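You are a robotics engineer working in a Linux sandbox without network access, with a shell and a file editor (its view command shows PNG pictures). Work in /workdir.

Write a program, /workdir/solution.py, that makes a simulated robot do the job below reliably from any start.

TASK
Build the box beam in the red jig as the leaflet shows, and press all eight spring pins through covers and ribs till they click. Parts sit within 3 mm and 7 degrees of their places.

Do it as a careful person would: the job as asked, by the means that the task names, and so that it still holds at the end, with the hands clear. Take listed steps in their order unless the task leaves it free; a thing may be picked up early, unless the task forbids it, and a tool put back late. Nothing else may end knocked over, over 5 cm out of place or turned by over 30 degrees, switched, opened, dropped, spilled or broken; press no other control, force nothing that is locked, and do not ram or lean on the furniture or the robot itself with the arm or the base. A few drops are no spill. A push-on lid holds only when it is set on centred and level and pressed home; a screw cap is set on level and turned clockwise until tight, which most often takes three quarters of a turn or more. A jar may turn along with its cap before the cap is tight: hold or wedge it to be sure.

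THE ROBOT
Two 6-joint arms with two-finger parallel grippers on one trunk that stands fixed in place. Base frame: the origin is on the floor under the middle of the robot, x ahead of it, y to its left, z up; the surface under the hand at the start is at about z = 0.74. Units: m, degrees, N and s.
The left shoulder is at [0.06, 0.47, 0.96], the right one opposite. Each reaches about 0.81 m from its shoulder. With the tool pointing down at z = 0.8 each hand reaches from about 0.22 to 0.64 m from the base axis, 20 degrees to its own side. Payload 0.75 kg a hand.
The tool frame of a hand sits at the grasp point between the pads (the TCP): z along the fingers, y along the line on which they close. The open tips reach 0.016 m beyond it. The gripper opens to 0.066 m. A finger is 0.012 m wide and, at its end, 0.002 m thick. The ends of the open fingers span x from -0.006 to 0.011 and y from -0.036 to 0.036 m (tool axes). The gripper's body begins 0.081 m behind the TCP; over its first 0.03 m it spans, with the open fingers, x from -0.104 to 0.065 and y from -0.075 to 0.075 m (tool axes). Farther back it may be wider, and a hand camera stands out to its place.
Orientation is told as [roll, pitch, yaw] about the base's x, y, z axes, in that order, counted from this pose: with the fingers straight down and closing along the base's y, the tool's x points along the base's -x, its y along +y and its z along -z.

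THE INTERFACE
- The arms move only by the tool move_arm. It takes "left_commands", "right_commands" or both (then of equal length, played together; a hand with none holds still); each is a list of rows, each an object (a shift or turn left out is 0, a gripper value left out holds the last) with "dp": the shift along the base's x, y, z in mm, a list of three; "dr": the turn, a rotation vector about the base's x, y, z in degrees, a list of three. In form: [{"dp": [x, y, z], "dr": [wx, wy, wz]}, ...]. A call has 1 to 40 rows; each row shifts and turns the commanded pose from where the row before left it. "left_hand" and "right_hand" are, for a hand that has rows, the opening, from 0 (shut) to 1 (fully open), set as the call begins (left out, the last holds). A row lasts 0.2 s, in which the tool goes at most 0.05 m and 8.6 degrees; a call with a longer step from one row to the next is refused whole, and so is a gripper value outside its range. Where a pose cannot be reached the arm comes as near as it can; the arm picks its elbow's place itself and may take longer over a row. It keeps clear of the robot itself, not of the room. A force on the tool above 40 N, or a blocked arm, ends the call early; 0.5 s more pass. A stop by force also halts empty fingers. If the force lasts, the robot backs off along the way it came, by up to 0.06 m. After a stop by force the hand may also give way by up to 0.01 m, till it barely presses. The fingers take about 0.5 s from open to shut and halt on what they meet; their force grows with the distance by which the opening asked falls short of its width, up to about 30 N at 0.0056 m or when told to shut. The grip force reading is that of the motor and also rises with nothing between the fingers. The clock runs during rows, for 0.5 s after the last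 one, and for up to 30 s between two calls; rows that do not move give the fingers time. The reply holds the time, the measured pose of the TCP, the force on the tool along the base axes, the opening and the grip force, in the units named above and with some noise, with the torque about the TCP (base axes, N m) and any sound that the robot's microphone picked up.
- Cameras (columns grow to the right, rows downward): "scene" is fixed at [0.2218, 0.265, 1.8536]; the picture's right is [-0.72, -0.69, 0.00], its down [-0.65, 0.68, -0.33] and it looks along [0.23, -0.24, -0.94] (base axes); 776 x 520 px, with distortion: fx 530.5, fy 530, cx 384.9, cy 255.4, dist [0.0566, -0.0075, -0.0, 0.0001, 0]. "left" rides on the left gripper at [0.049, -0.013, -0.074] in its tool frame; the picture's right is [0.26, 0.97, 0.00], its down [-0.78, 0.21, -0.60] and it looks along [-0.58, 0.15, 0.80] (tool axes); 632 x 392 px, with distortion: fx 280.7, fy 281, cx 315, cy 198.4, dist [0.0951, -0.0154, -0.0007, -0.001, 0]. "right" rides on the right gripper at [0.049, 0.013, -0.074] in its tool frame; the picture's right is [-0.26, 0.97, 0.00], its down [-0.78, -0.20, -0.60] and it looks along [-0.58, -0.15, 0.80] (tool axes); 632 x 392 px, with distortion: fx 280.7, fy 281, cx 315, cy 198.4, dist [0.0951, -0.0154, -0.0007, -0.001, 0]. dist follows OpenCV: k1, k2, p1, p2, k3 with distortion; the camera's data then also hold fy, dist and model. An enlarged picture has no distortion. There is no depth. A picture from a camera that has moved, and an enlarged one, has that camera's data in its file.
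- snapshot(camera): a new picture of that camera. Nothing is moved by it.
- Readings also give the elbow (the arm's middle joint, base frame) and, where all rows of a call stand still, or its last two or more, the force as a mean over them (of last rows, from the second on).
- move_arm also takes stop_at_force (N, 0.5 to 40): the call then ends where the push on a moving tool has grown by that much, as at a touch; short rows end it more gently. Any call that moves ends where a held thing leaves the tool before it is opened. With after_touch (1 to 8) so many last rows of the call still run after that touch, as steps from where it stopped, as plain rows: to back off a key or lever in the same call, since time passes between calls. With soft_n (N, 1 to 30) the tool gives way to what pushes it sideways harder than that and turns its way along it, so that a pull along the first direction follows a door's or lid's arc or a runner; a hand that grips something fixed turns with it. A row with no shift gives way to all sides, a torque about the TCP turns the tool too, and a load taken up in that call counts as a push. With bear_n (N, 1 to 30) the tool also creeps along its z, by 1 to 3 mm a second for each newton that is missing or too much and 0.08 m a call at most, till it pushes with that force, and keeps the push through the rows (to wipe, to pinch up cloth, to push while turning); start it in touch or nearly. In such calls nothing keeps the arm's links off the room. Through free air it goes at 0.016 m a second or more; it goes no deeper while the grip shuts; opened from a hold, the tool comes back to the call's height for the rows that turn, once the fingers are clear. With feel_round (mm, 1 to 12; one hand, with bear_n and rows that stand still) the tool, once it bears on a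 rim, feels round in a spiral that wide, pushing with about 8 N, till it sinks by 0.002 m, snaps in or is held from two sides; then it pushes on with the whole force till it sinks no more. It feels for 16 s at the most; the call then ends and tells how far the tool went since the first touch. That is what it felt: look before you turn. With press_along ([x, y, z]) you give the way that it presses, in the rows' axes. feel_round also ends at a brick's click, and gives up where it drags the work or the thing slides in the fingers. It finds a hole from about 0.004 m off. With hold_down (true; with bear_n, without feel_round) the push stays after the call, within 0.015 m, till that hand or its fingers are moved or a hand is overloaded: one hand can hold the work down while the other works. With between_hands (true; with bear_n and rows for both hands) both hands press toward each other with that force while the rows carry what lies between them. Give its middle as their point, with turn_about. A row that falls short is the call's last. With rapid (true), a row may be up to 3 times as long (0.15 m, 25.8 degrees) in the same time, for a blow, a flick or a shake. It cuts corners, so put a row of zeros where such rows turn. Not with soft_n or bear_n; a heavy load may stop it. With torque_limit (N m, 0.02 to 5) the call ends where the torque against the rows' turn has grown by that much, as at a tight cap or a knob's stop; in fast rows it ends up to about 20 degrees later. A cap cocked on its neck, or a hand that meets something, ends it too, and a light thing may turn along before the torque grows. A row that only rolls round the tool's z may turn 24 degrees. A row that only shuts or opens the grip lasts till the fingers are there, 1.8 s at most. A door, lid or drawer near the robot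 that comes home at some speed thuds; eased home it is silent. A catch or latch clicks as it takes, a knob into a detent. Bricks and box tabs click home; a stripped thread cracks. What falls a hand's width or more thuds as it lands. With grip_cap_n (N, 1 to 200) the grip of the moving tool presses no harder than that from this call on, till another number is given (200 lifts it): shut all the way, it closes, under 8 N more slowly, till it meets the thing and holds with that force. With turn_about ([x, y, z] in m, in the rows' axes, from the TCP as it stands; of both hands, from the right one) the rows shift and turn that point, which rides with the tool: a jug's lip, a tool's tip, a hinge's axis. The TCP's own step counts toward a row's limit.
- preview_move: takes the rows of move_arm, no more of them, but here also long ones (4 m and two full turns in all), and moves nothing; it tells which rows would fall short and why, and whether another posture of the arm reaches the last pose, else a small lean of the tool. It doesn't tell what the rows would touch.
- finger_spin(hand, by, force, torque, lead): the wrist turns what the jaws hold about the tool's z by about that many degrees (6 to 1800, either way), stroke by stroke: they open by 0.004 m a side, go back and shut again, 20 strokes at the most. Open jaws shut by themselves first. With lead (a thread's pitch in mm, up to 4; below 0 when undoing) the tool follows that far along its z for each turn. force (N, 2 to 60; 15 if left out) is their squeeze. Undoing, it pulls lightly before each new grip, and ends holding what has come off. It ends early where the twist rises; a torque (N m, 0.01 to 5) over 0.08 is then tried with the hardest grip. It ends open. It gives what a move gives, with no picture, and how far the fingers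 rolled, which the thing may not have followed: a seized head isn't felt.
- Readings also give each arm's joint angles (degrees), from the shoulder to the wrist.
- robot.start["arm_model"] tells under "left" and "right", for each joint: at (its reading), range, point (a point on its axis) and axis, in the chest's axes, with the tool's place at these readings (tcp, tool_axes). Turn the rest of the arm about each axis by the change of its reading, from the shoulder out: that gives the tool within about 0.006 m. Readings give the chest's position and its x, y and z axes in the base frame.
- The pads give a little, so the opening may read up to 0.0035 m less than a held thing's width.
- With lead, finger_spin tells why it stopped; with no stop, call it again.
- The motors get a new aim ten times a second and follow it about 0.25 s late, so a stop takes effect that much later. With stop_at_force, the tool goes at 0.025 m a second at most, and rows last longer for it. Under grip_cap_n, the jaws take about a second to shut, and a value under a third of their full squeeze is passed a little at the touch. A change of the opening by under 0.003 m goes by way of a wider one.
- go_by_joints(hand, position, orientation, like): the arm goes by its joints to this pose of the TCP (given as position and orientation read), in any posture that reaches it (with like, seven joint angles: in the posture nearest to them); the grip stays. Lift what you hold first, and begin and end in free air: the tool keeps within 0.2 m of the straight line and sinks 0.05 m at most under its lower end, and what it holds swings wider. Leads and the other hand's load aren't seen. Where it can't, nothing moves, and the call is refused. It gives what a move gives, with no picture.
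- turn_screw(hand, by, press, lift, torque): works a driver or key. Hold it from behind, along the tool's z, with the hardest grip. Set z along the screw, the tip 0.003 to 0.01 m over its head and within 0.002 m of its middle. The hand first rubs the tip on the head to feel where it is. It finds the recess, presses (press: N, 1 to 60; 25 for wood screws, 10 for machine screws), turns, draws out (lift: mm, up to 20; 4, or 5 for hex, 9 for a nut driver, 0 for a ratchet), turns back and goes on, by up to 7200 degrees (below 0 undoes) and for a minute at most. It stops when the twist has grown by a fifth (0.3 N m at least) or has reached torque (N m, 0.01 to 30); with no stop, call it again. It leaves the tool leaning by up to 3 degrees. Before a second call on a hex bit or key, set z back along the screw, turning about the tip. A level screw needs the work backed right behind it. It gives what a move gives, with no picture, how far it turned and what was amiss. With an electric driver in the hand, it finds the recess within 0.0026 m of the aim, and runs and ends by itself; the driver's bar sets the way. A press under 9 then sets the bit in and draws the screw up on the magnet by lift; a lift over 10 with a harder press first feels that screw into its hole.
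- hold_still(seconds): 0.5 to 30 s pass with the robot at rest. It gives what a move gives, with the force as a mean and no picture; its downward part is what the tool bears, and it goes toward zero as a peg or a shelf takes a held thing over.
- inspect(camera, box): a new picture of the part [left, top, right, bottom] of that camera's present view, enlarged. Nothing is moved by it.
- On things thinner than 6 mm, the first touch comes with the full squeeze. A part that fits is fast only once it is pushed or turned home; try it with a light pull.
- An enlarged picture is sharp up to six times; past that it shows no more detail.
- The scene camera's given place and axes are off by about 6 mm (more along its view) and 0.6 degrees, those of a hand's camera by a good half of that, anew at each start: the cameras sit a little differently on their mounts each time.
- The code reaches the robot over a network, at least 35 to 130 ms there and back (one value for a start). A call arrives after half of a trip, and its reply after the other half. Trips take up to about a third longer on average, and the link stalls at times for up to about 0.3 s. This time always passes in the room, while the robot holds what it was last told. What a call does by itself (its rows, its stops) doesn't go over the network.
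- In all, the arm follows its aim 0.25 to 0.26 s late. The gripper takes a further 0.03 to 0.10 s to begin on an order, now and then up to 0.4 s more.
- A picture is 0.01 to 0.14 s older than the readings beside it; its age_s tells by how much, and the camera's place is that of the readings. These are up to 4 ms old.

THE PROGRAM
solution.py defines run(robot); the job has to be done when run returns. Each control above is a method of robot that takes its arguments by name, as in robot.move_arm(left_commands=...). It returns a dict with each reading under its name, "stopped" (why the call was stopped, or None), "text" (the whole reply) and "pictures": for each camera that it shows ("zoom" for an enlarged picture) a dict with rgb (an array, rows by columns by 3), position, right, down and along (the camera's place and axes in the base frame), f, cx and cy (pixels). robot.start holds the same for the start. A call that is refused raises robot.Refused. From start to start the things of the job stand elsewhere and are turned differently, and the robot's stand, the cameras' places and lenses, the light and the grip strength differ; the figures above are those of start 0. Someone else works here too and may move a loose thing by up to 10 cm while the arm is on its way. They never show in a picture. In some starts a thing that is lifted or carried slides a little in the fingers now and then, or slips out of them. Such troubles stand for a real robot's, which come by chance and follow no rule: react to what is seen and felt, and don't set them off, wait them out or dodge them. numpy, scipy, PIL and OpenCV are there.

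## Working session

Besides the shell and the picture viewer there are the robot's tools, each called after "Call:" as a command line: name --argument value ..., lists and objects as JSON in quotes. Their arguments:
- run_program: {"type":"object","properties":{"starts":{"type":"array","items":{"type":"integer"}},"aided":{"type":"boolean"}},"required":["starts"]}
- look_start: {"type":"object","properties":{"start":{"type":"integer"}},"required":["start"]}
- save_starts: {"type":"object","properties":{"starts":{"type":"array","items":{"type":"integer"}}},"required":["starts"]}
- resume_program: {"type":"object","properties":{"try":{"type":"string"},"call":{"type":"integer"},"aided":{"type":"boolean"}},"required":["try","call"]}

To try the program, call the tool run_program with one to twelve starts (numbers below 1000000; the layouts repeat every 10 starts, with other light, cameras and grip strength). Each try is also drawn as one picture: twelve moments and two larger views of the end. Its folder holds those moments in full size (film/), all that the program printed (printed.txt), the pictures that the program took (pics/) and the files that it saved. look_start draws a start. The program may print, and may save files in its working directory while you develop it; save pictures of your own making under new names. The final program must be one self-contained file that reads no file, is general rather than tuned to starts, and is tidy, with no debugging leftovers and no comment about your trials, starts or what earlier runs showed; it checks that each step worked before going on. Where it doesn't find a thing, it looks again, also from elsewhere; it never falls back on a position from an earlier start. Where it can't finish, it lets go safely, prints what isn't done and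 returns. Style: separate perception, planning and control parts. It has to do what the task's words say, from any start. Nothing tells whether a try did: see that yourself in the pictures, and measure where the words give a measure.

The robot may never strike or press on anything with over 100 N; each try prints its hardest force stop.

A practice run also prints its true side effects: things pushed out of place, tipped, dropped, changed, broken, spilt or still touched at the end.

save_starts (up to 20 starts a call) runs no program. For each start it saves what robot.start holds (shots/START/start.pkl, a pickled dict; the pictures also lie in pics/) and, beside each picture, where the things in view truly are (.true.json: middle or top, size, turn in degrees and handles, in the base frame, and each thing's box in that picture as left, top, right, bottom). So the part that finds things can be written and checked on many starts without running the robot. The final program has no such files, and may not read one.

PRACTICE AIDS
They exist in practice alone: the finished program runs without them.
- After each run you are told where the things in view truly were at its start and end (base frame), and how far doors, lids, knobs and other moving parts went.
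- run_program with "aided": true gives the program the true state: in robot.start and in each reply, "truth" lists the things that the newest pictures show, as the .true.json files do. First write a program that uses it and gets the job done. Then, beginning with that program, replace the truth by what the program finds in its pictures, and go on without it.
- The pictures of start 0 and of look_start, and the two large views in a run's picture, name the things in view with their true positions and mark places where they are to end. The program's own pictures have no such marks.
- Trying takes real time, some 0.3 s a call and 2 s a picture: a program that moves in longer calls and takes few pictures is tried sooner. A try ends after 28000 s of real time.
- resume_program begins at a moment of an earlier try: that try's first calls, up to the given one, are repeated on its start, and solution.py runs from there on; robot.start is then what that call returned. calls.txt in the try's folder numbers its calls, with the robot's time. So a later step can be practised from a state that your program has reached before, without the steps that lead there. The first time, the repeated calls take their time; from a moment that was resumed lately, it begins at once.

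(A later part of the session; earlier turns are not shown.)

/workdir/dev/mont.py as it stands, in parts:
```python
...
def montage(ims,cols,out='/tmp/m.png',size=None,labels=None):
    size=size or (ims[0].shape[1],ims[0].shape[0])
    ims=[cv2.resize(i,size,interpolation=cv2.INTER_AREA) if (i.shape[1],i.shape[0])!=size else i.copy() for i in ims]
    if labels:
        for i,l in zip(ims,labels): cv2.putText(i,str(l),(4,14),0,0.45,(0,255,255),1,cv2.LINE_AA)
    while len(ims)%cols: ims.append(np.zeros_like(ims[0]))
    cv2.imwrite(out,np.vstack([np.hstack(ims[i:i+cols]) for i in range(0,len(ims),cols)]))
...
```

View /workdir/runs/044_start71/film.png

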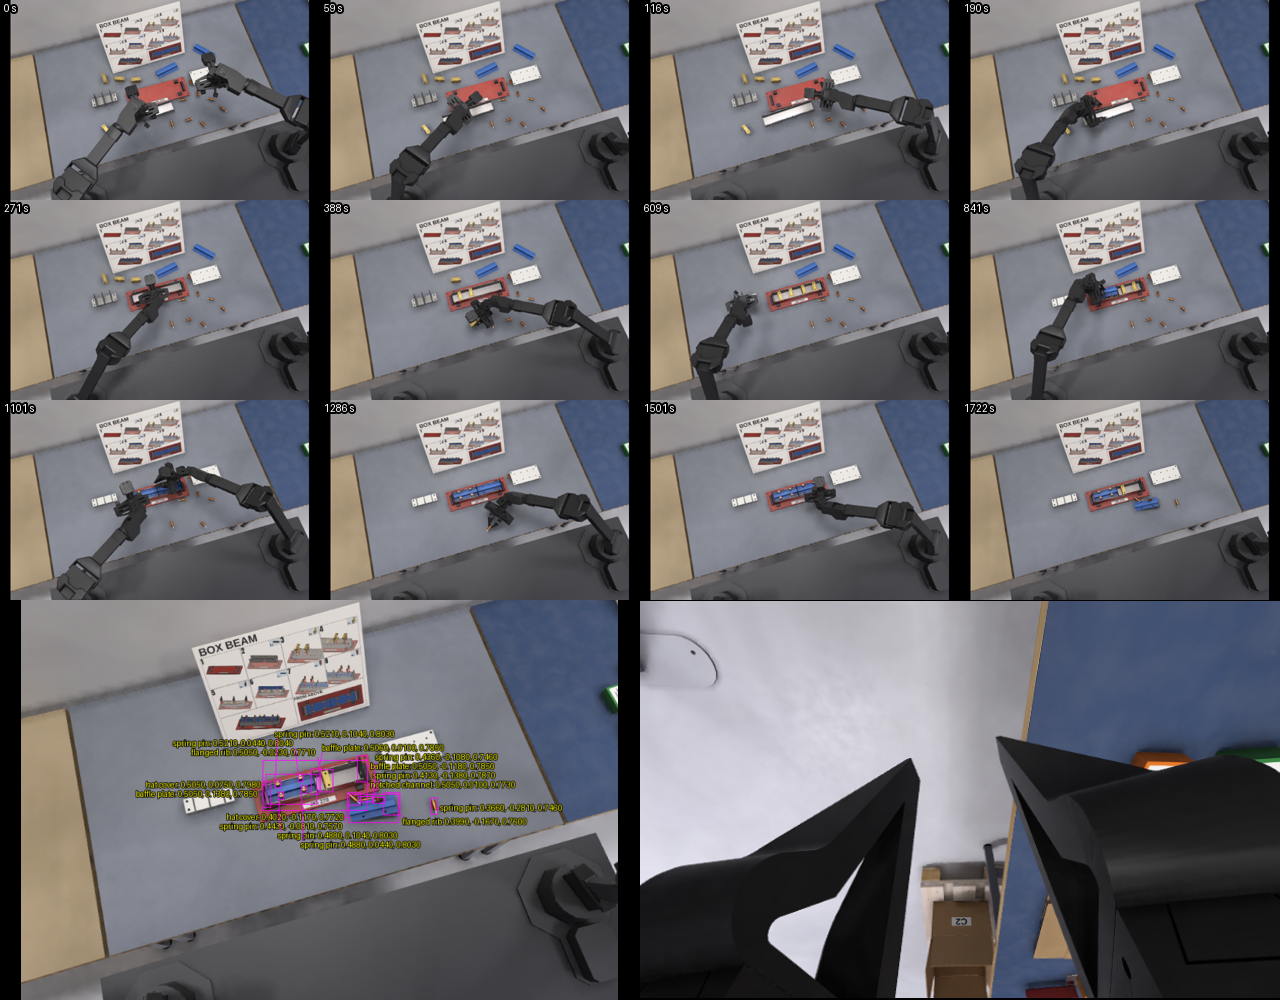

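View /workdir/runs/044_start77/film.png

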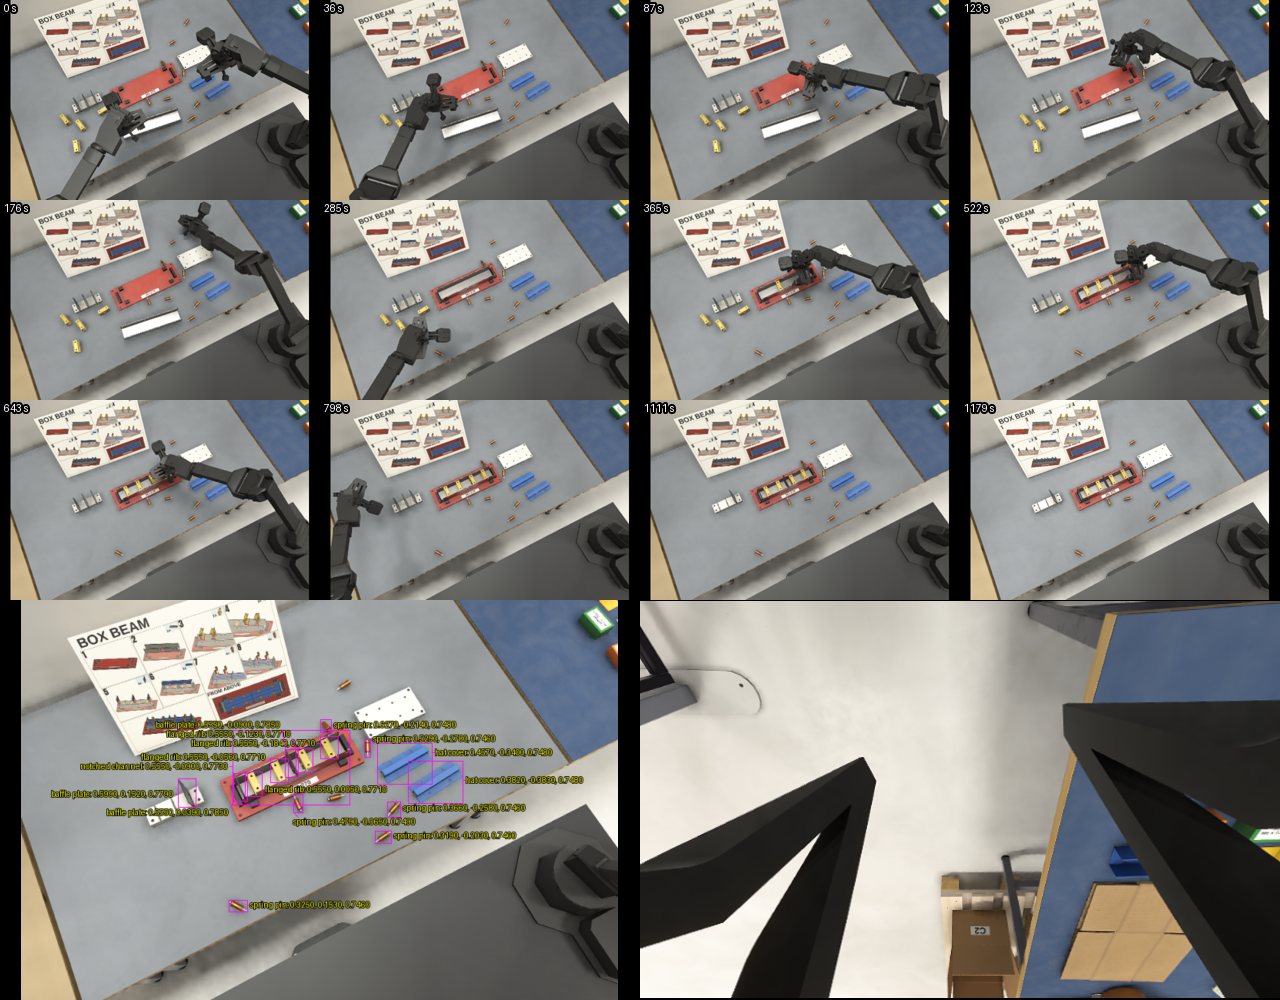

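```bash
cd /workdir; ls runs/044_start71 runs/044_start71/film; ls runs/044_start71/pics | wc -l; ls runs/044_start71/pics | tail -40 | tr '\n' ' '; wc runs/044_start71/calls.txt; tail -75 runs/044_start71/calls.txt | cut -c1-200
```

```text
runs/044_start71:
calls.txt
film
film.png
pics
printed.txt
solution.py

runs/044_start71/film:
00_0s.png
01_59s.png
02_116s.png
03_190s.png
04_271s.png
05_388s.png
06_609s.png
07_841s.png
08_1101s.png
09_1286s.png
10_1501s.png
11_1722s.png
412
823_left.json 823_left.png 824_zoom.json 824_zoom.png 828_right.json 828_right.png 831_right.json 831_right.png 834_right.json 834_right.png 837_right.json 837_right.png 839_left.json 839_left.png 840_zoom.json 840_zoom.png 854_right.json 854_right.png 858_right.json 858_right.png 861_right.json 861_right.png 863_right.json 863_right.png 865_right.json 865_right.png 867_right.json 867_right.png 869_right.json 869_right.png 871_right.json 871_right.png 873_right.json 873_right.png 876_right.json 876_right.png 878_right.json 878_right.png 883_right.json 883_right.png   843  3372 17952 runs/044_start71/calls.txt
769 1595.6 s move_arm
770 1597.5 s move_arm
771 1600.1 s move_arm
772 1600.1 s snapshot
773 1601.0 s go_by_joints
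774 1603.4 s move_arm
775 1603.4 s snapshot
776 1605.2 s move_arm
777 1607.6 s move_arm
778 1607.6 s snapshot
779 1608.5 s go_by_joints
780 1610.9 s move_arm
781 1610.9 s snapshot
782 1619.8 s move_arm
783 1619.9 s snapshot
784 1620.0 s inspect
785 1628.5 s move_arm
786 1630.9 s move_arm
787 1632.1 s move_arm
788 1633.2 s move_arm
789 1636.2 s move_arm
790 1637.2 s move_arm
791 1638.3 s move_arm
792 1641.3 s move_arm
793 1642.2 s move_arm
794 1643.2 s move_arm
795 1646.2 s move_arm
796 1646.9 s move_arm
797 1647.9 s move_arm
798 1647.9 s snapshot
799 1649.2 s move_arm
800 1650.4 s move_arm
801 1652.8 s move_arm
802 1652.8 s snapshot
803 1653.8 s go_by_joints
804 1655.7 s move_arm
805 1655.8 s snapshot
806 1658.0 s move_arm
807 1658.0 s snapshot
808 1660.5 s move_arm
809 1660.6 s snapshot
810 1662.8 s move_arm
811 1662.8 s snapshot
812 1665.3 s move_arm
813 1665.4 s snapshot
814 1667.6 s move_arm
815 1667.7 s snapshot
816 1670.3 s move_arm
817 1670.4 s snapshot
818 1672.6 s move_arm
819 1672.7 s snapshot
820 1675.0 s move_arm
821 1675.0 s snapshot
822 1677.3 s move_arm
823 1678.9 s move_arm
824 1680.1 s move_arm
825 1682.2 s move_arm
826 1682.3 s snapshot
827 1683.2 s go_by_joints
828 1691.8 s move_arm
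829 1698.2 s move_arm
830 1699.7 s move_arm
831 1700.7 s move_arm
832 1701.6 s move_arm
833 1702.6 s move_arm
834 1703.5 s move_arm
835 1704.3 s move_arm
836 1705.2 s move_arm
837 1706.2 s move_arm
838 1707.6 s move_arm
839 1708.5 s move_arm
840 1709.5 s move_arm
841 1712.7 s move_arm
842 1721.2 s move_arm
843 1722.0 s move_arm
```

```bash
cd /workdir && cat dev/mont.py | head -30; cat runs/044_start71/pics/883_right.json | head -40; ls runs/044_start71/pics/*.png | sed 's#.*/##;s/.png//' | tail -50 | tr '\n' ' '; echo; ls runs/044_start77/pics/*.png | sed 's#.*/##;s/.png//' | tail -150 | tr '\n' ' '; sed -n 700,768p runs/044_start71/calls.txt | tr '\n' ';'
```

```text
import sys,cv2,numpy as np,os
def montage(ims,cols,out='/tmp/m.png',size=None,labels=None):
    size=size or (ims[0].shape[1],ims[0].shape[0])
    ims=[cv2.resize(i,size,interpolation=cv2.INTER_AREA) if (i.shape[1],i.shape[0])!=size else i.copy() for i in ims]
    if labels:
        for i,l in zip(ims,labels): cv2.putText(i,str(l),(4,14),0,0.45,(0,255,255),1,cv2.LINE_AA)
    while len(ims)%cols: ims.append(np.zeros_like(ims[0]))
    cv2.imwrite(out,np.vstack([np.hstack(ims[i:i+cols]) for i in range(0,len(ims),cols)]))
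if __name__=='__main__':
    cols=int(sys.argv[1]); out=sys.argv[2]; fs=sys.argv[3:]
    montage([cv2.imread(f) for f in fs],cols,out,labels=[os.path.basename(f) for f in fs])
{"position": [0.4096, -0.0774, 0.8744], "right": [0.3671, 0.8849, 0.2868], "down": [-0.0603, -0.285, 0.9566], "along": [0.9282, -0.3685, -0.0512], "f": 280.7, "cx": 315.0, "cy": 198.4, "fy": 281.0, "dist": [0.0951, -0.0154, -0.0007, -0.001, 0], "model": "radial", "age_s": 0.048}676_right 680_right 689_right 696_right 698_right 707_right 714_right 716_right 723_right 727_right 735_right 743_right 746_right 754_right 761_right 763_right 774_right 778_right 783_right 785_right 789_right 792_right 800_right 803_right 805_left 806_zoom 811_right 814_right 817_right 820_right 823_left 824_zoom 828_right 831_right 834_right 837_right 839_left 840_zoom 854_right 858_right 861_right 863_right 865_right 867_right 869_right 871_right 873_right 876_right 878_right 883_right 
313_right 317_left 324_left 330_zoom 331_zoom 332_zoom 333_zoom 334_zoom 335_zoom 336_zoom 339_left 342_left 345_left 350_right 353_right 355_right 357_right 359_right 365_left 368_left 371_left 373_left 379_left 382_left 385_right 386_zoom 392_left 399_left 403_left 405_left 408_left 414_left 417_left 421_right 430_right 433_right 436_left 437_zoom 443_right 452_right 456_right 459_zoom 460_zoom 461_zoom 462_zoom 463_zoom 464_zoom 465_zoom 468_left 472_left 476_left 481_right 483_right 485_right 487_right 489_right 495_left 498_left 501_left 504_zoom 505_zoom 506_zoom 507_zoom 508_zoom 509_zoom 510_zoom 511_zoom 512_zoom 513_zoom 514_zoom 515_zoom 516_zoom 517_zoom 518_zoom 519_zoom 520_zoom 521_zoom 522_zoom 523_zoom 524_zoom 525_zoom 526_zoom 527_zoom 528_zoom 529_zoom 530_zoom 531_zoom 532_zoom 533_zoom 534_zoom 535_zoom 536_zoom 537_zoom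 538_zoom 539_zoom 540_zoom 541_zoom 542_zoom 543_zoom 544_zoom 545_zoom 546_zoom 547_zoom 548_zoom 549_zoom 550_zoom 551_zoom 552_zoom 553_zoom 554_zoom 555_zoom 557_zoom 558_zoom 559_zoom 560_zoom 561_zoom 562_zoom 563_zoom 564_zoom 565_zoom 566_zoom 567_zoom 568_zoom 569_zoom 570_zoom 571_zoom 572_zoom 573_zoom 574_zoom 575_zoom 576_zoom 577_zoom 578_zoom 579_zoom 580_zoom 581_zoom 582_zoom 583_zoom 584_zoom 585_zoom 586_zoom 587_zoom 588_zoom 589_zoom 590_zoom 591_zoom 592_zoom 593_zoom 594_zoom 595_zoom 700 1469.9 s snapshot;701 1472.2 s move_arm;702 1473.1 s move_arm;703 1473.9 s move_arm;704 1479.3 s move_arm;705 1480.1 s move_arm;706 1482.0 s move_arm;707 1482.1 s snapshot;708 1490.8 s move_arm;709 1490.8 s snapshot;710 1493.1 s move_arm;711 1494.1 s move_arm;712 1494.8 s move_arm;713 1497.2 s move_arm;714 1498.1 s move_arm;715 1498.9 s move_arm;716 1501.2 s move_arm;717 1502.2 s move_arm;718 1503.2 s move_arm;719 1503.2 s snapshot;720 1504.1 s move_arm;721 1505.0 s move_arm;722 1506.2 s move_arm;723 1506.2 s snapshot;724 1507.5 s move_arm;725 1508.7 s move_arm;726 1509.8 s move_arm;727 1512.2 s move_arm;728 1512.2 s snapshot;729 1515.3 s move_arm;730 1515.3 s snapshot;731 1517.1 s move_arm;732 1519.0 s move_arm;733 1521.2 s move_arm;734 1521.2 s snapshot;735 1522.1 s go_by_joints;736 1524.8 s move_arm;737 1524.9 s snapshot;738 1527.0 s move_arm;739 1529.1 s move_arm;740 1530.4 s move_arm;741 1533.6 s move_arm;742 1534.9 s move_arm;743 1536.6 s move_arm;744 1538.8 s move_arm;745 1538.8 s snapshot;746 1539.7 s go_by_joints;747 1543.1 s move_arm;748 1543.1 s snapshot;749 1552.0 s move_arm;750 1552.0 s snapshot;751 1552.2 s inspect;752 1560.7 s move_arm;753 1561.5 s move_arm;754 1564.0 s move_arm;755 1566.4 s move_arm;756 1566.5 s snapshot;757 1567.4 s go_by_joints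;758 1569.7 s move_arm;759 1569.8 s snapshot;760 1572.3 s move_arm;761 1574.9 s move_arm;762 1574.9 s snapshot;763 1575.8 s go_by_joints;764 1578.0 s move_arm;765 1578.0 s snapshot;766 1586.9 s move_arm;767 1586.9 s snapshot;768 1587.0 s inspect;
```

```bash
cd /workdir/runs/044_start71/pics && python3 /workdir/dev/mont.py 3 /tmp/m.png 746_right.png 754_right.png 761_right.png 763_right.png 774_right.png 778_right.png 783_right.png 785_right.png 789_right.png 792_right.png 800_right.png 803_right.png && cd ../../044_start77/pics && python3 /workdir/dev/mont.py 3 /tmp/m2.png 468_left.png 472_left.png 476_left.png 481_right.png 483_right.png 485_right.png 495_left.png 498_left.png 501_left.png; grep -n "snapshot\|inspect" ../calls.txt | sed -n '/^3[89][0-9]\|^4[0-9][0-9]/p' | tr '\n' ';' | cut -c1-1500
```

```text
385:385 943.1 s snapshot;388:388 953.9 s snapshot;391:391 964.3 s snapshot;392:392 964.5 s inspect;398:398 978.5 s snapshot;407:407 989.2 s snapshot;410:410 998.8 s snapshot;413:413 1009.6 s inspect;414:414 1009.7 s inspect;415:415 1009.8 s inspect;416:416 1009.9 s inspect;417:417 1009.9 s inspect;418:418 1010.0 s inspect;419:419 1010.1 s inspect;422:422 1022.0 s snapshot;426:426 1041.8 s snapshot;429:429 1053.3 s snapshot;434:434 1075.7 s snapshot;436:436 1080.2 s snapshot;438:438 1087.8 s snapshot;440:440 1096.3 s snapshot;442:442 1101.8 s snapshot;447:447 1123.6 s snapshot;450:450 1134.6 s snapshot;453:453 1144.8 s snapshot;456:456 1156.5 s inspect;457:457 1156.5 s inspect;458:458 1156.6 s inspect;459:459 1156.7 s inspect;460:460 1156.8 s inspect;461:461 1156.8 s inspect;462:462 1156.9 s inspect;463:463 1158.7 s inspect;464:464 1158.8 s inspect;465:465 1158.8 s inspect;466:466 1158.9 s inspect;467:467 1159.0 s inspect;468:468 1159.1 s inspect;469:469 1159.2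 s inspect;470:470 1160.6 s inspect;471:471 1160.6 s inspect;472:472 1160.7 s inspect;473:473 1160.8 s inspect;474:474 1160.9 s inspect;475:475 1161.0 s inspect;476:476 1161.0 s inspect;477:477 1162.3 s inspect;478:478 1162.4 s inspect;479:479 1162.5 s inspect;480:480 1162.6 s inspect;481:481 1162.6 s inspect;482:482 1162.7 s inspect;483:483 1162.8 s inspect;484:484 1164.1 s inspect;485:485 1164.2 s inspect;486:486 1164.3 s inspect;487:487 1164.3 s inspect;488:488 1164.4 s inspect;489:489 1164.5 s inspect;490:490 1164.6 
```

View /tmp/m.png

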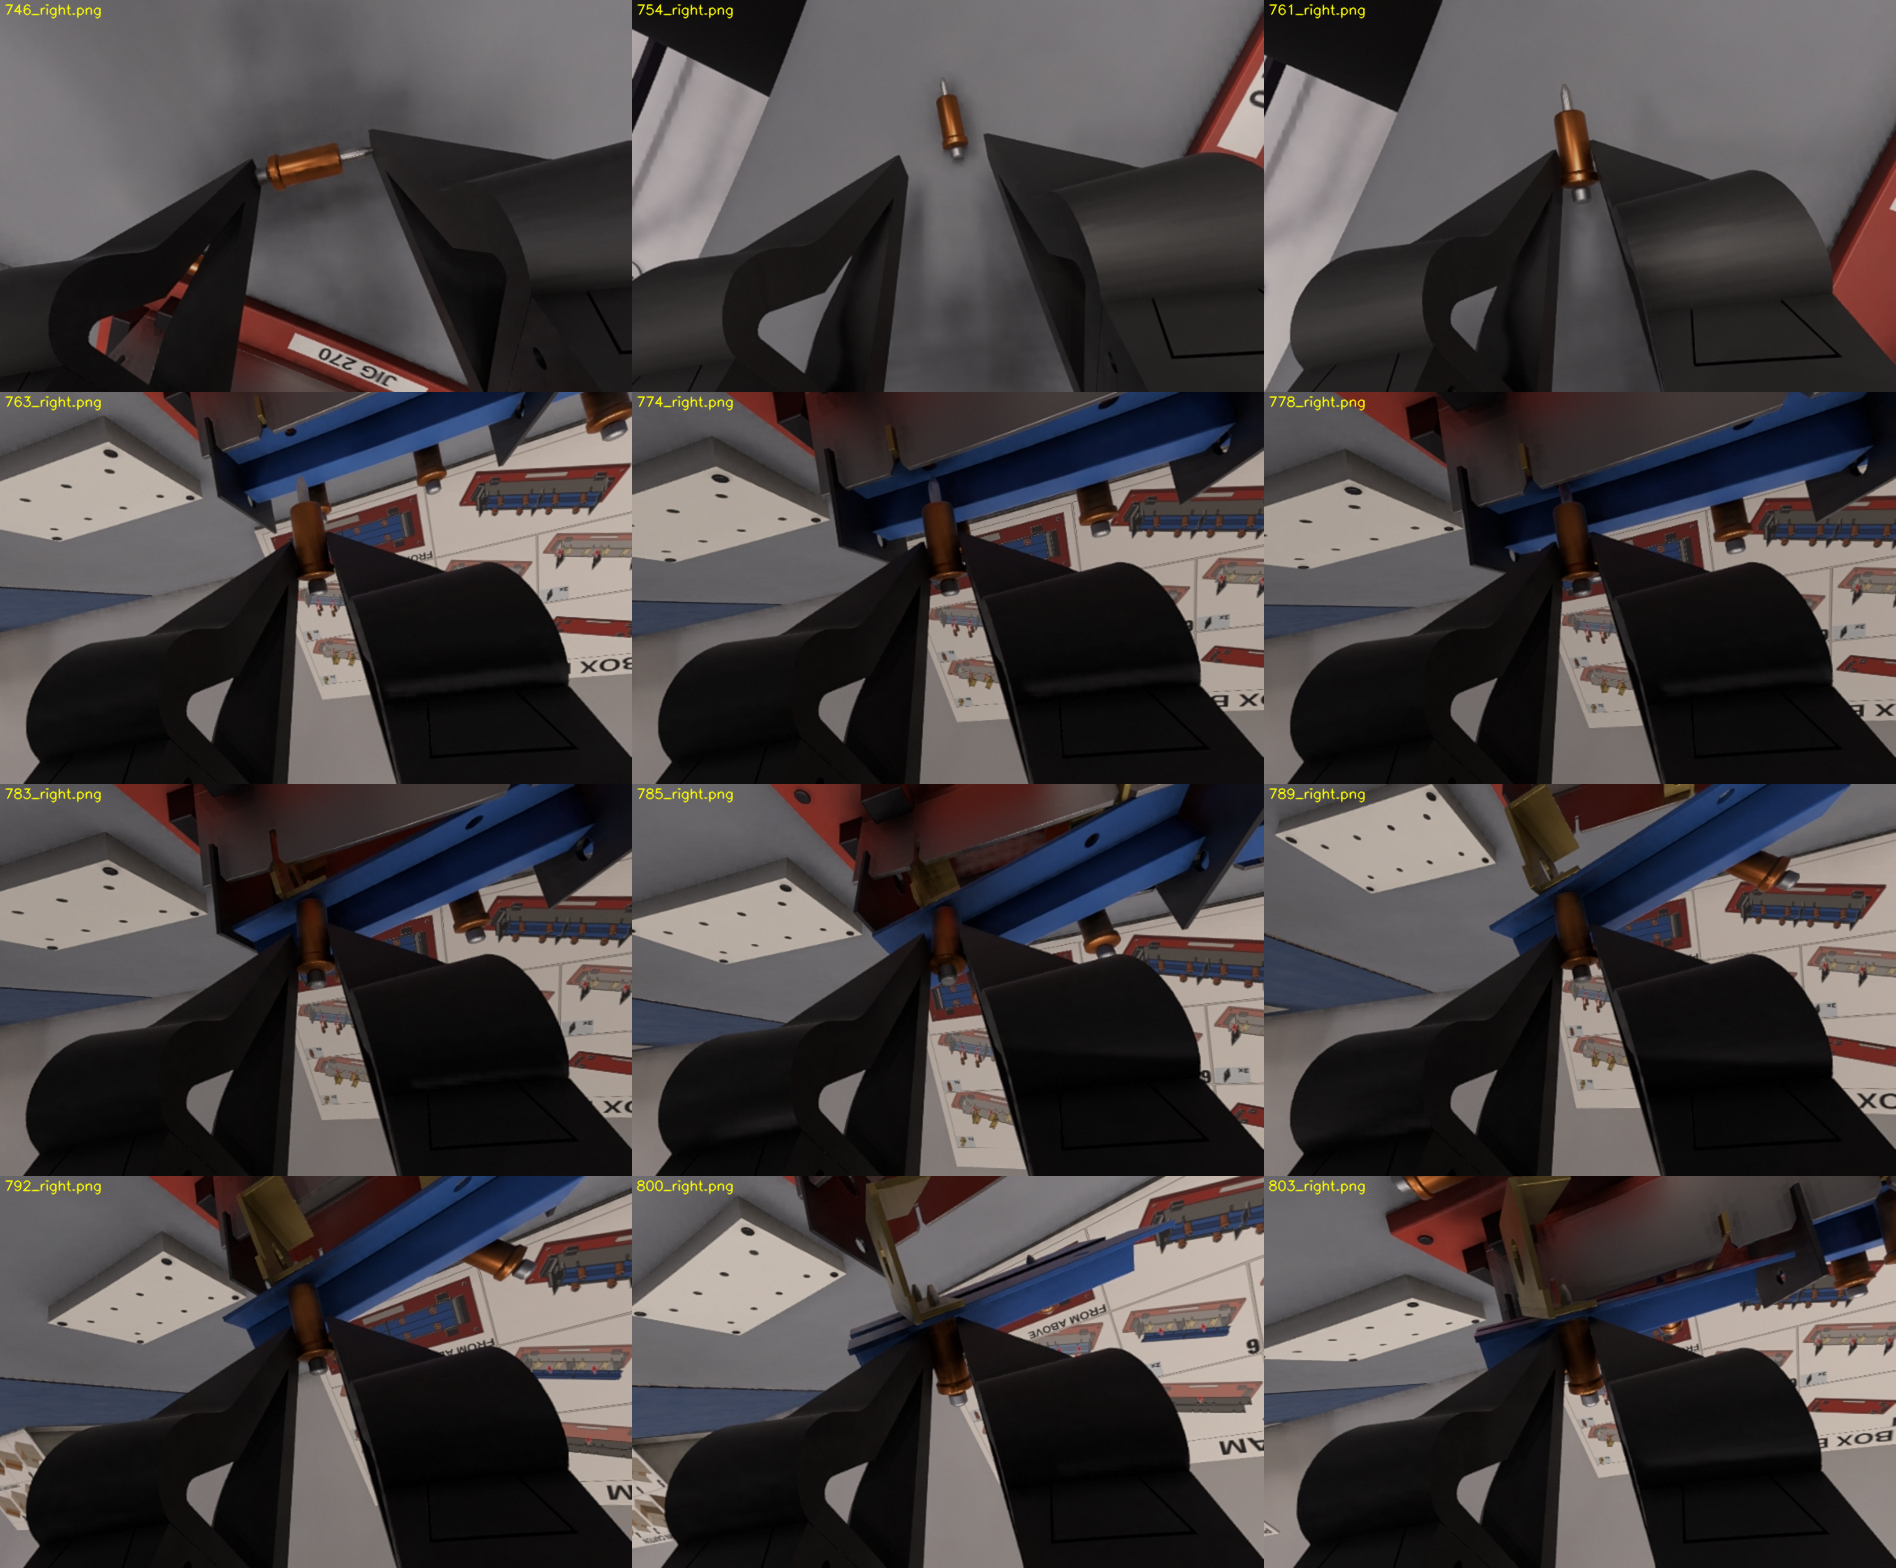

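```bash
cd /workdir/runs/044_start77/pics && python3 - <<'E'
import sys; sys.path.insert(0,'/workdir/dev')
from mont import montage; import cv2
n='313_right 317_left 324_left 339_left 342_left 345_left 350_right 353_right 365_left 368_left 371_left 373_left 379_left 382_left 392_left 399_left 403_left 405_left 408_left 414_left 417_left 421_right 452_right 456_right 468_left 472_left 476_left 495_left'.split()
montage([cv2.imread(x+'.png') for x in n],4,'/tmp/m.png',size=(474,294),labels=n)
E
sed -n 280,312p ../calls.txt | tr '\n' ';'
```

```text
280 679.7 s move_arm;281 680.7 s move_arm;282 681.7 s move_arm;283 682.6 s move_arm;284 685.0 s move_arm;285 685.1 s snapshot;286 686.0 s move_arm;287 688.3 s move_arm;288 689.1 s go_by_joints;289 697.7 s move_arm;290 699.3 s move_arm;291 699.3 s inspect;292 699.4 s inspect;293 699.5 s inspect;294 699.5 s inspect;295 699.6 s inspect;296 699.7 s inspect;297 699.8 s inspect;298 710.0 s move_arm;299 711.9 s move_arm;300 712.0 s snapshot;301 717.0 s move_arm;302 717.1 s snapshot;303 726.8 s move_arm;304 728.3 s move_arm;305 728.4 s snapshot;306 738.1 s move_arm;307 741.2 s move_arm;308 749.8 s move_arm;309 750.8 s move_arm;310 750.8 s snapshot;311 755.3 s move_arm;312 755.4 s snapshot;
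```

View /tmp/m.png

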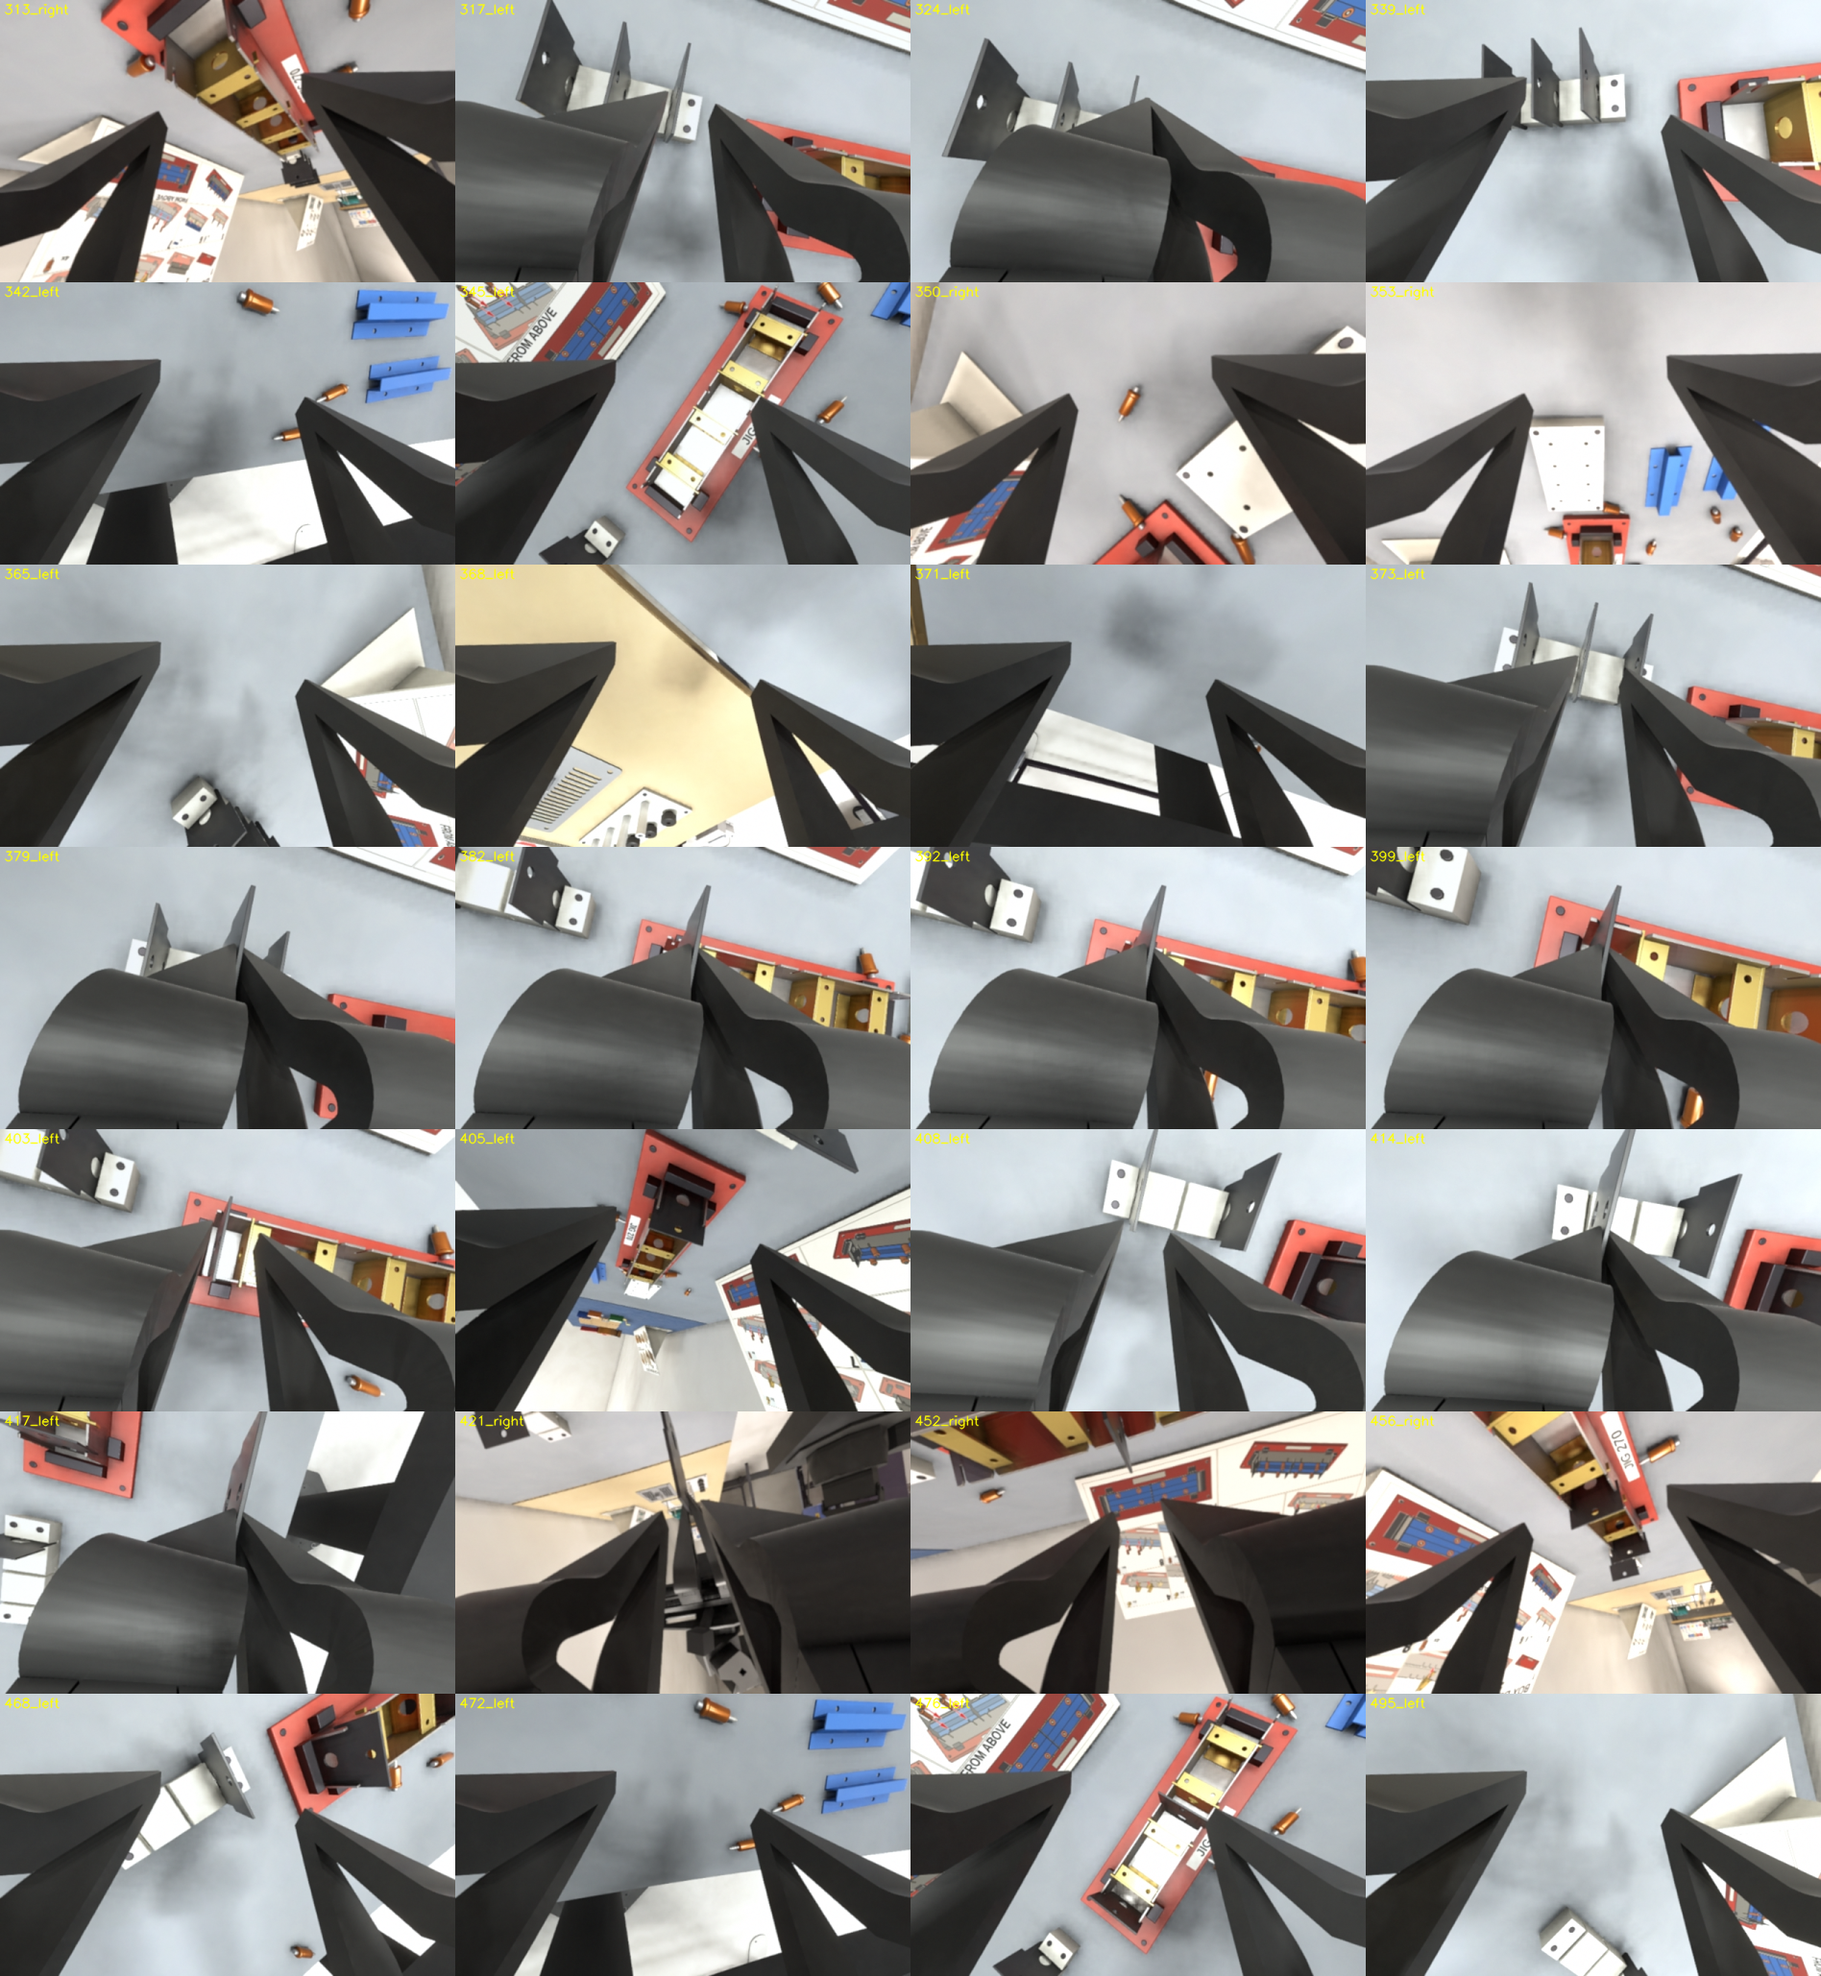

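```bash
cd /workdir && for d in runs/03[6-9]_* runs/04[0-3]_*; do grep -n "left the tool\|not seen in the fingers" $d/printed.txt | grep '!!' | while IFS=: read n rest; do echo "== $d:$n $(echo $rest | cut -c1-90)"; head -$n $d/printed.txt | grep -E '^(PICK|BUILD|SET DOWN|HAND OVER|DISCARD)' | tail -1 | cut -c1-110; tail -n +$n $d/printed.txt | grep -E '^(PICK|PUSH|SEARCH|DISCARD|RESULT|BUILD)|LEANING.*True' | head -2 | cut -c1-120; done; done 2>/dev/null | head -120
```

```text
== runs/036_start10:176 !! [227] the left arm's move ended early: stopped in row 9 (left hand): the held thing lef
SET DOWN [358.   0. 740.] t16H
RESULT 4 calls 326 real 478
== runs/038_start22:356 !! [408] the right arm's move ended early: stopped in row 9 (right hand): the held thing l
PICK cover [ 330. -389.  749.] by right t25H o35 w15 sk[0 0] cost 0.0 final True
PUSH pin [ 588. -383.  746.] by right t0H way [ -2. -59.   0.]
PICK cover [ 330. -390.  749.] by right t25H o35 w15 sk[0 0] cost 0.0 final True
== runs/038_start23:276 !! [320] the baffle is not seen in the fingers
BUILD IN baffle [-128.    0.    2.] by right t52L bend 85
DISCARD baffle
SEARCH ['baffle', 'cover']
== runs/038_start29:174 !! [217] the rib is not seen in the fingers
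PICK rib [705. 121. 749.] by left t42L o56 w38 sk[15  0] cost 10.5 final False
PUSH rib [707. 125. 749.] by left t43L way [-56. -18.   0.]
PUSH rib [707. 127. 748.] by left t37L way [-13. -10.   0.]
== runs/038_start29:177 !! [218] the left arm's move ended early: stopped in row 1 (left hand): the held thing lef
PICK rib [705. 121. 749.] by left t42L o56 w38 sk[15  0] cost 10.5 final False
PUSH rib [707. 125. 749.] by left t43L way [-56. -18.   0.]
PUSH rib [707. 127. 748.] by left t37L way [-13. -10.   0.]
== runs/041_start54:105 !! [128] the left arm's move ended early: stopped in row 11 (left hand): the held thing le
BUILD IN rib [95.  0.  2.] by left t31L bend 52
SEARCH ['pin']
PICK rib [426. 186. 759.] by left t32L o38 w18 sk[0 0] cost 0.1 final True
== runs/042_start61:75 !! [120] the left arm's move ended early: stopped in row 10 (left hand): the held thing le
BUILD IN rib [33.  0.  2.] by left t33L bend 53
PICK rib [665. 260. 759.] by left t25L o38 w18 sk[0 0] cost 0.6 final False
PICK rib [329.  66. 759.] by left t32L o38 w18 sk[0 0] cost 0.1 final True
== runs/043_start63:328 !! [365] the cover is not seen in the fingers
PICK cover [ 421. -282.  749.] by right t47L o35 w15 sk[0 0] cost 0.0 final False
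PICK cover [342. 111. 748.] by left t25H o35 w15 sk[0 0] cost 0.0 final True
BUILD IN cover [64.  0. 40.] by left t26H bend 56
== runs/043_start65:657 !! [664] the pin is not seen in the fingers
PICK pin [ 678. -134.  747.] by right t50L o30 w12 sk[-24   0] cost 3.6 final False
DISCARD pin
PICK pin [ 359. -307.  747.] by right t34H o32 w12 sk[0 0] cost 0.0 final True
== runs/043_start68:381 !! [398] the right arm's move ended early: stopped in row 10 (right hand): the held thing 
SET DOWN [391. -88. 740.] t26H
PICK cover [ 444. -239.  748.] by right t0H o35 w15 sk[0 0] cost 0.1 final False
PICK cover [392. -88. 748.] by left t47L o35 w15 sk[0 0] cost 0.1 final True
== runs/043_start68:848 !! [846] the pin is not seen in the fingers
PICK pin [ 646. -299.  746.] by right t22L o19 w12 sk[0 0] cost 4.6 final False
PICK pin [346. -43. 746.] by right t40H o32 w12 sk[0 0] cost 0.0 final True
BUILD IN pin [-34.   16.5  30.3] by right t48L bend 55
```

```bash
cd /workdir
cat > solution.py <<'E'
def run(robot):
    print(robot.start["text"])
    print('----')
    print(robot.hold_still(seconds=0.5)["text"])
    robot.snapshot(camera="right")
E
```

```text
(no output)
```

Call:
resume_program --try "044_start71" --call 726

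```text
start 71: the program ran to its end; ended at 1511 s after 2 calls; force stops 0; side effects: beam pin is still touched; picture: runs/045_start71/film.png
truly, at the start (base frame, m): notched channel middle [0.409, 0.086, 0.763], turned 93.0 degrees; flanged rib middle [0.609, 0.102, 0.759], turned -9.0 degrees; flanged rib middle [0.663, 0.263, 0.759], turned -86.0 degrees; flanged rib middle [0.638, 0.185, 0.759], turned -18.0 degrees; flanged rib middle [0.389, 0.315, 0.759], turned -66.0 degrees; baffle plate middle [0.545, 0.33, 0.779], turned -90.0 degrees; baffle plate middle [0.545, 0.29, 0.779], turned -90.0 degrees; baffle plate middle [0.545, 0.25, 0.779], turned -90.0 degrees; hat cover middle [0.674, -0.314, 0.748], turned 42.0 degrees; hat cover middle [0.626, -0.079, 0.748], turned 102.0 degrees; spring pin middle [0.398, -0.255, 0.746], turned -31.0 degrees; spring pin middle [0.325, -0.301, 0.746], turned 120.0 degrees; spring pin middle [0.523, -0.183, 0.746], turned -101.0 degrees; spring pin middle [0.277, -0.172, 0.746], turned 118.0 degrees; spring pin middle [0.321, -0.018, 0.746], turned 91.0 degrees; spring pin middle [0.436, -0.108, 0.746], turned 10.0 degrees
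truly, at the end (base frame, m): notched channel middle [0.505, 0.01, 0.773], turned 90.0 degrees; flanged rib middle [0.505, -0.085, 0.771], turned 90.0 degrees; flanged rib middle [0.505, 0.105, 0.771], turned -90.0 degrees; flanged rib middle [0.505, -0.023, 0.771], turned -90.0 degrees; flanged rib middle [0.505, 0.043, 0.771], turned 90.0 degrees; baffle plate middle [0.505, -0.118, 0.785], turned 90.0 degrees; baffle plate middle [0.505, 0.01, 0.785], turned -90.0 degrees; baffle plate middle [0.505, 0.138, 0.785], turned -90.0 degrees; hat cover middle [0.505, 0.074, 0.798], turned 91.0 degrees; hat cover middle [0.505, -0.054, 0.798], turned 90.0 degrees; spring pin middle [0.522, -0.024, 0.803], turned 104.0 degrees; spring pin middle [0.521, 0.044, 0.804], turned 163.0 degrees; spring pin middle [0.485, -0.084, 0.804], turned 128.0 degrees; spring pin middle [0.488, 0.104, 0.803], turned 134.0 degrees; spring pin middle [0.521, -0.084, 0.803], turned 58.0 degrees; spring pin middle [0.436, -0.108, 0.746], turned 10.0 degrees
time: 1509.8
left_position: [0.1212, 0.7175, 1.0194]
left_orientation: [2.4, 1.1, 72.1]
left_ft_force: [-0.4, -0.7, 0.5]
left_moment: [0.02, -0.01, 0.01]
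left_grip_width: 0.0659
left_grasp_force: 0.1
left_joint angles: [-74.2, -18.4, 0.0, 116.9, -2.4, 82.6, -1.8]
left_elbow: [0.0492, 0.4349, 1.2626]
right_position: [0.4769, -0.0953, 0.8174]
right_orientation: [-0.8, -44.1, -7.0]
right_ft_force: [0.4, 1.1, 13.3]
right_moment: [-0.08, -0.24, 0.1]
right_grip_width: 0.0128
right_grasp_force: 28.0
right_joint angles: [54.7, 42.0, 0.0, 85.4, -58.5, 46.5, 102.0]
right_elbow: [0.2023, -0.2689, 1.1425]
right joints allow a turn about the tool's z of: [70.0, -270.0]
chest position: [-0.0004, -0.0001, 0.9601]
chest axes: [[1.0, 0.0, 0.0002], [0.0, 1.0, -0.0001], [-0.0002, 0.0001, 1.0]]
----
time: 1510.9
left_position: [0.1212, 0.7175, 1.0194]
left_orientation: [2.4, 1.1, 72.1]
left_ft_force: [0.4, 0.0, -0.3]
left_mean force: [0.16, -0.1, 0.13]
left_moment: [0.0, 0.0, 0.0]
left_grip_width: 0.0659
left_grasp_force: 0.1
left_joint angles: [-74.2, -18.4, 0.0, 116.9, -2.4, 82.6, -1.8]
left_elbow: [0.0492, 0.4349, 1.2626]
right_position: [0.4767, -0.0953, 0.8172]
right_orientation: [-0.9, -44.0, -7.0]
right_ft_force: [0.4, -0.4, 13.0]
right_mean force: [0.78, 0.34, 13.03]
right_moment: [0.0, -0.28, 0.1]
right_grip_width: 0.0127
right_grasp_force: 27.7
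right_joint angles: [54.7, 42.0, 0.0, 85.4, -58.4, 46.5, 101.9]
right_elbow: [0.2023, -0.2689, 1.1425]
chest position: [-0.0003, -0.0001, 0.9601]
chest axes: [[1.0, 0.0, 0.0002], [0.0, 1.0, -0.0001], [-0.0002, 0.0001, 1.0]]
```

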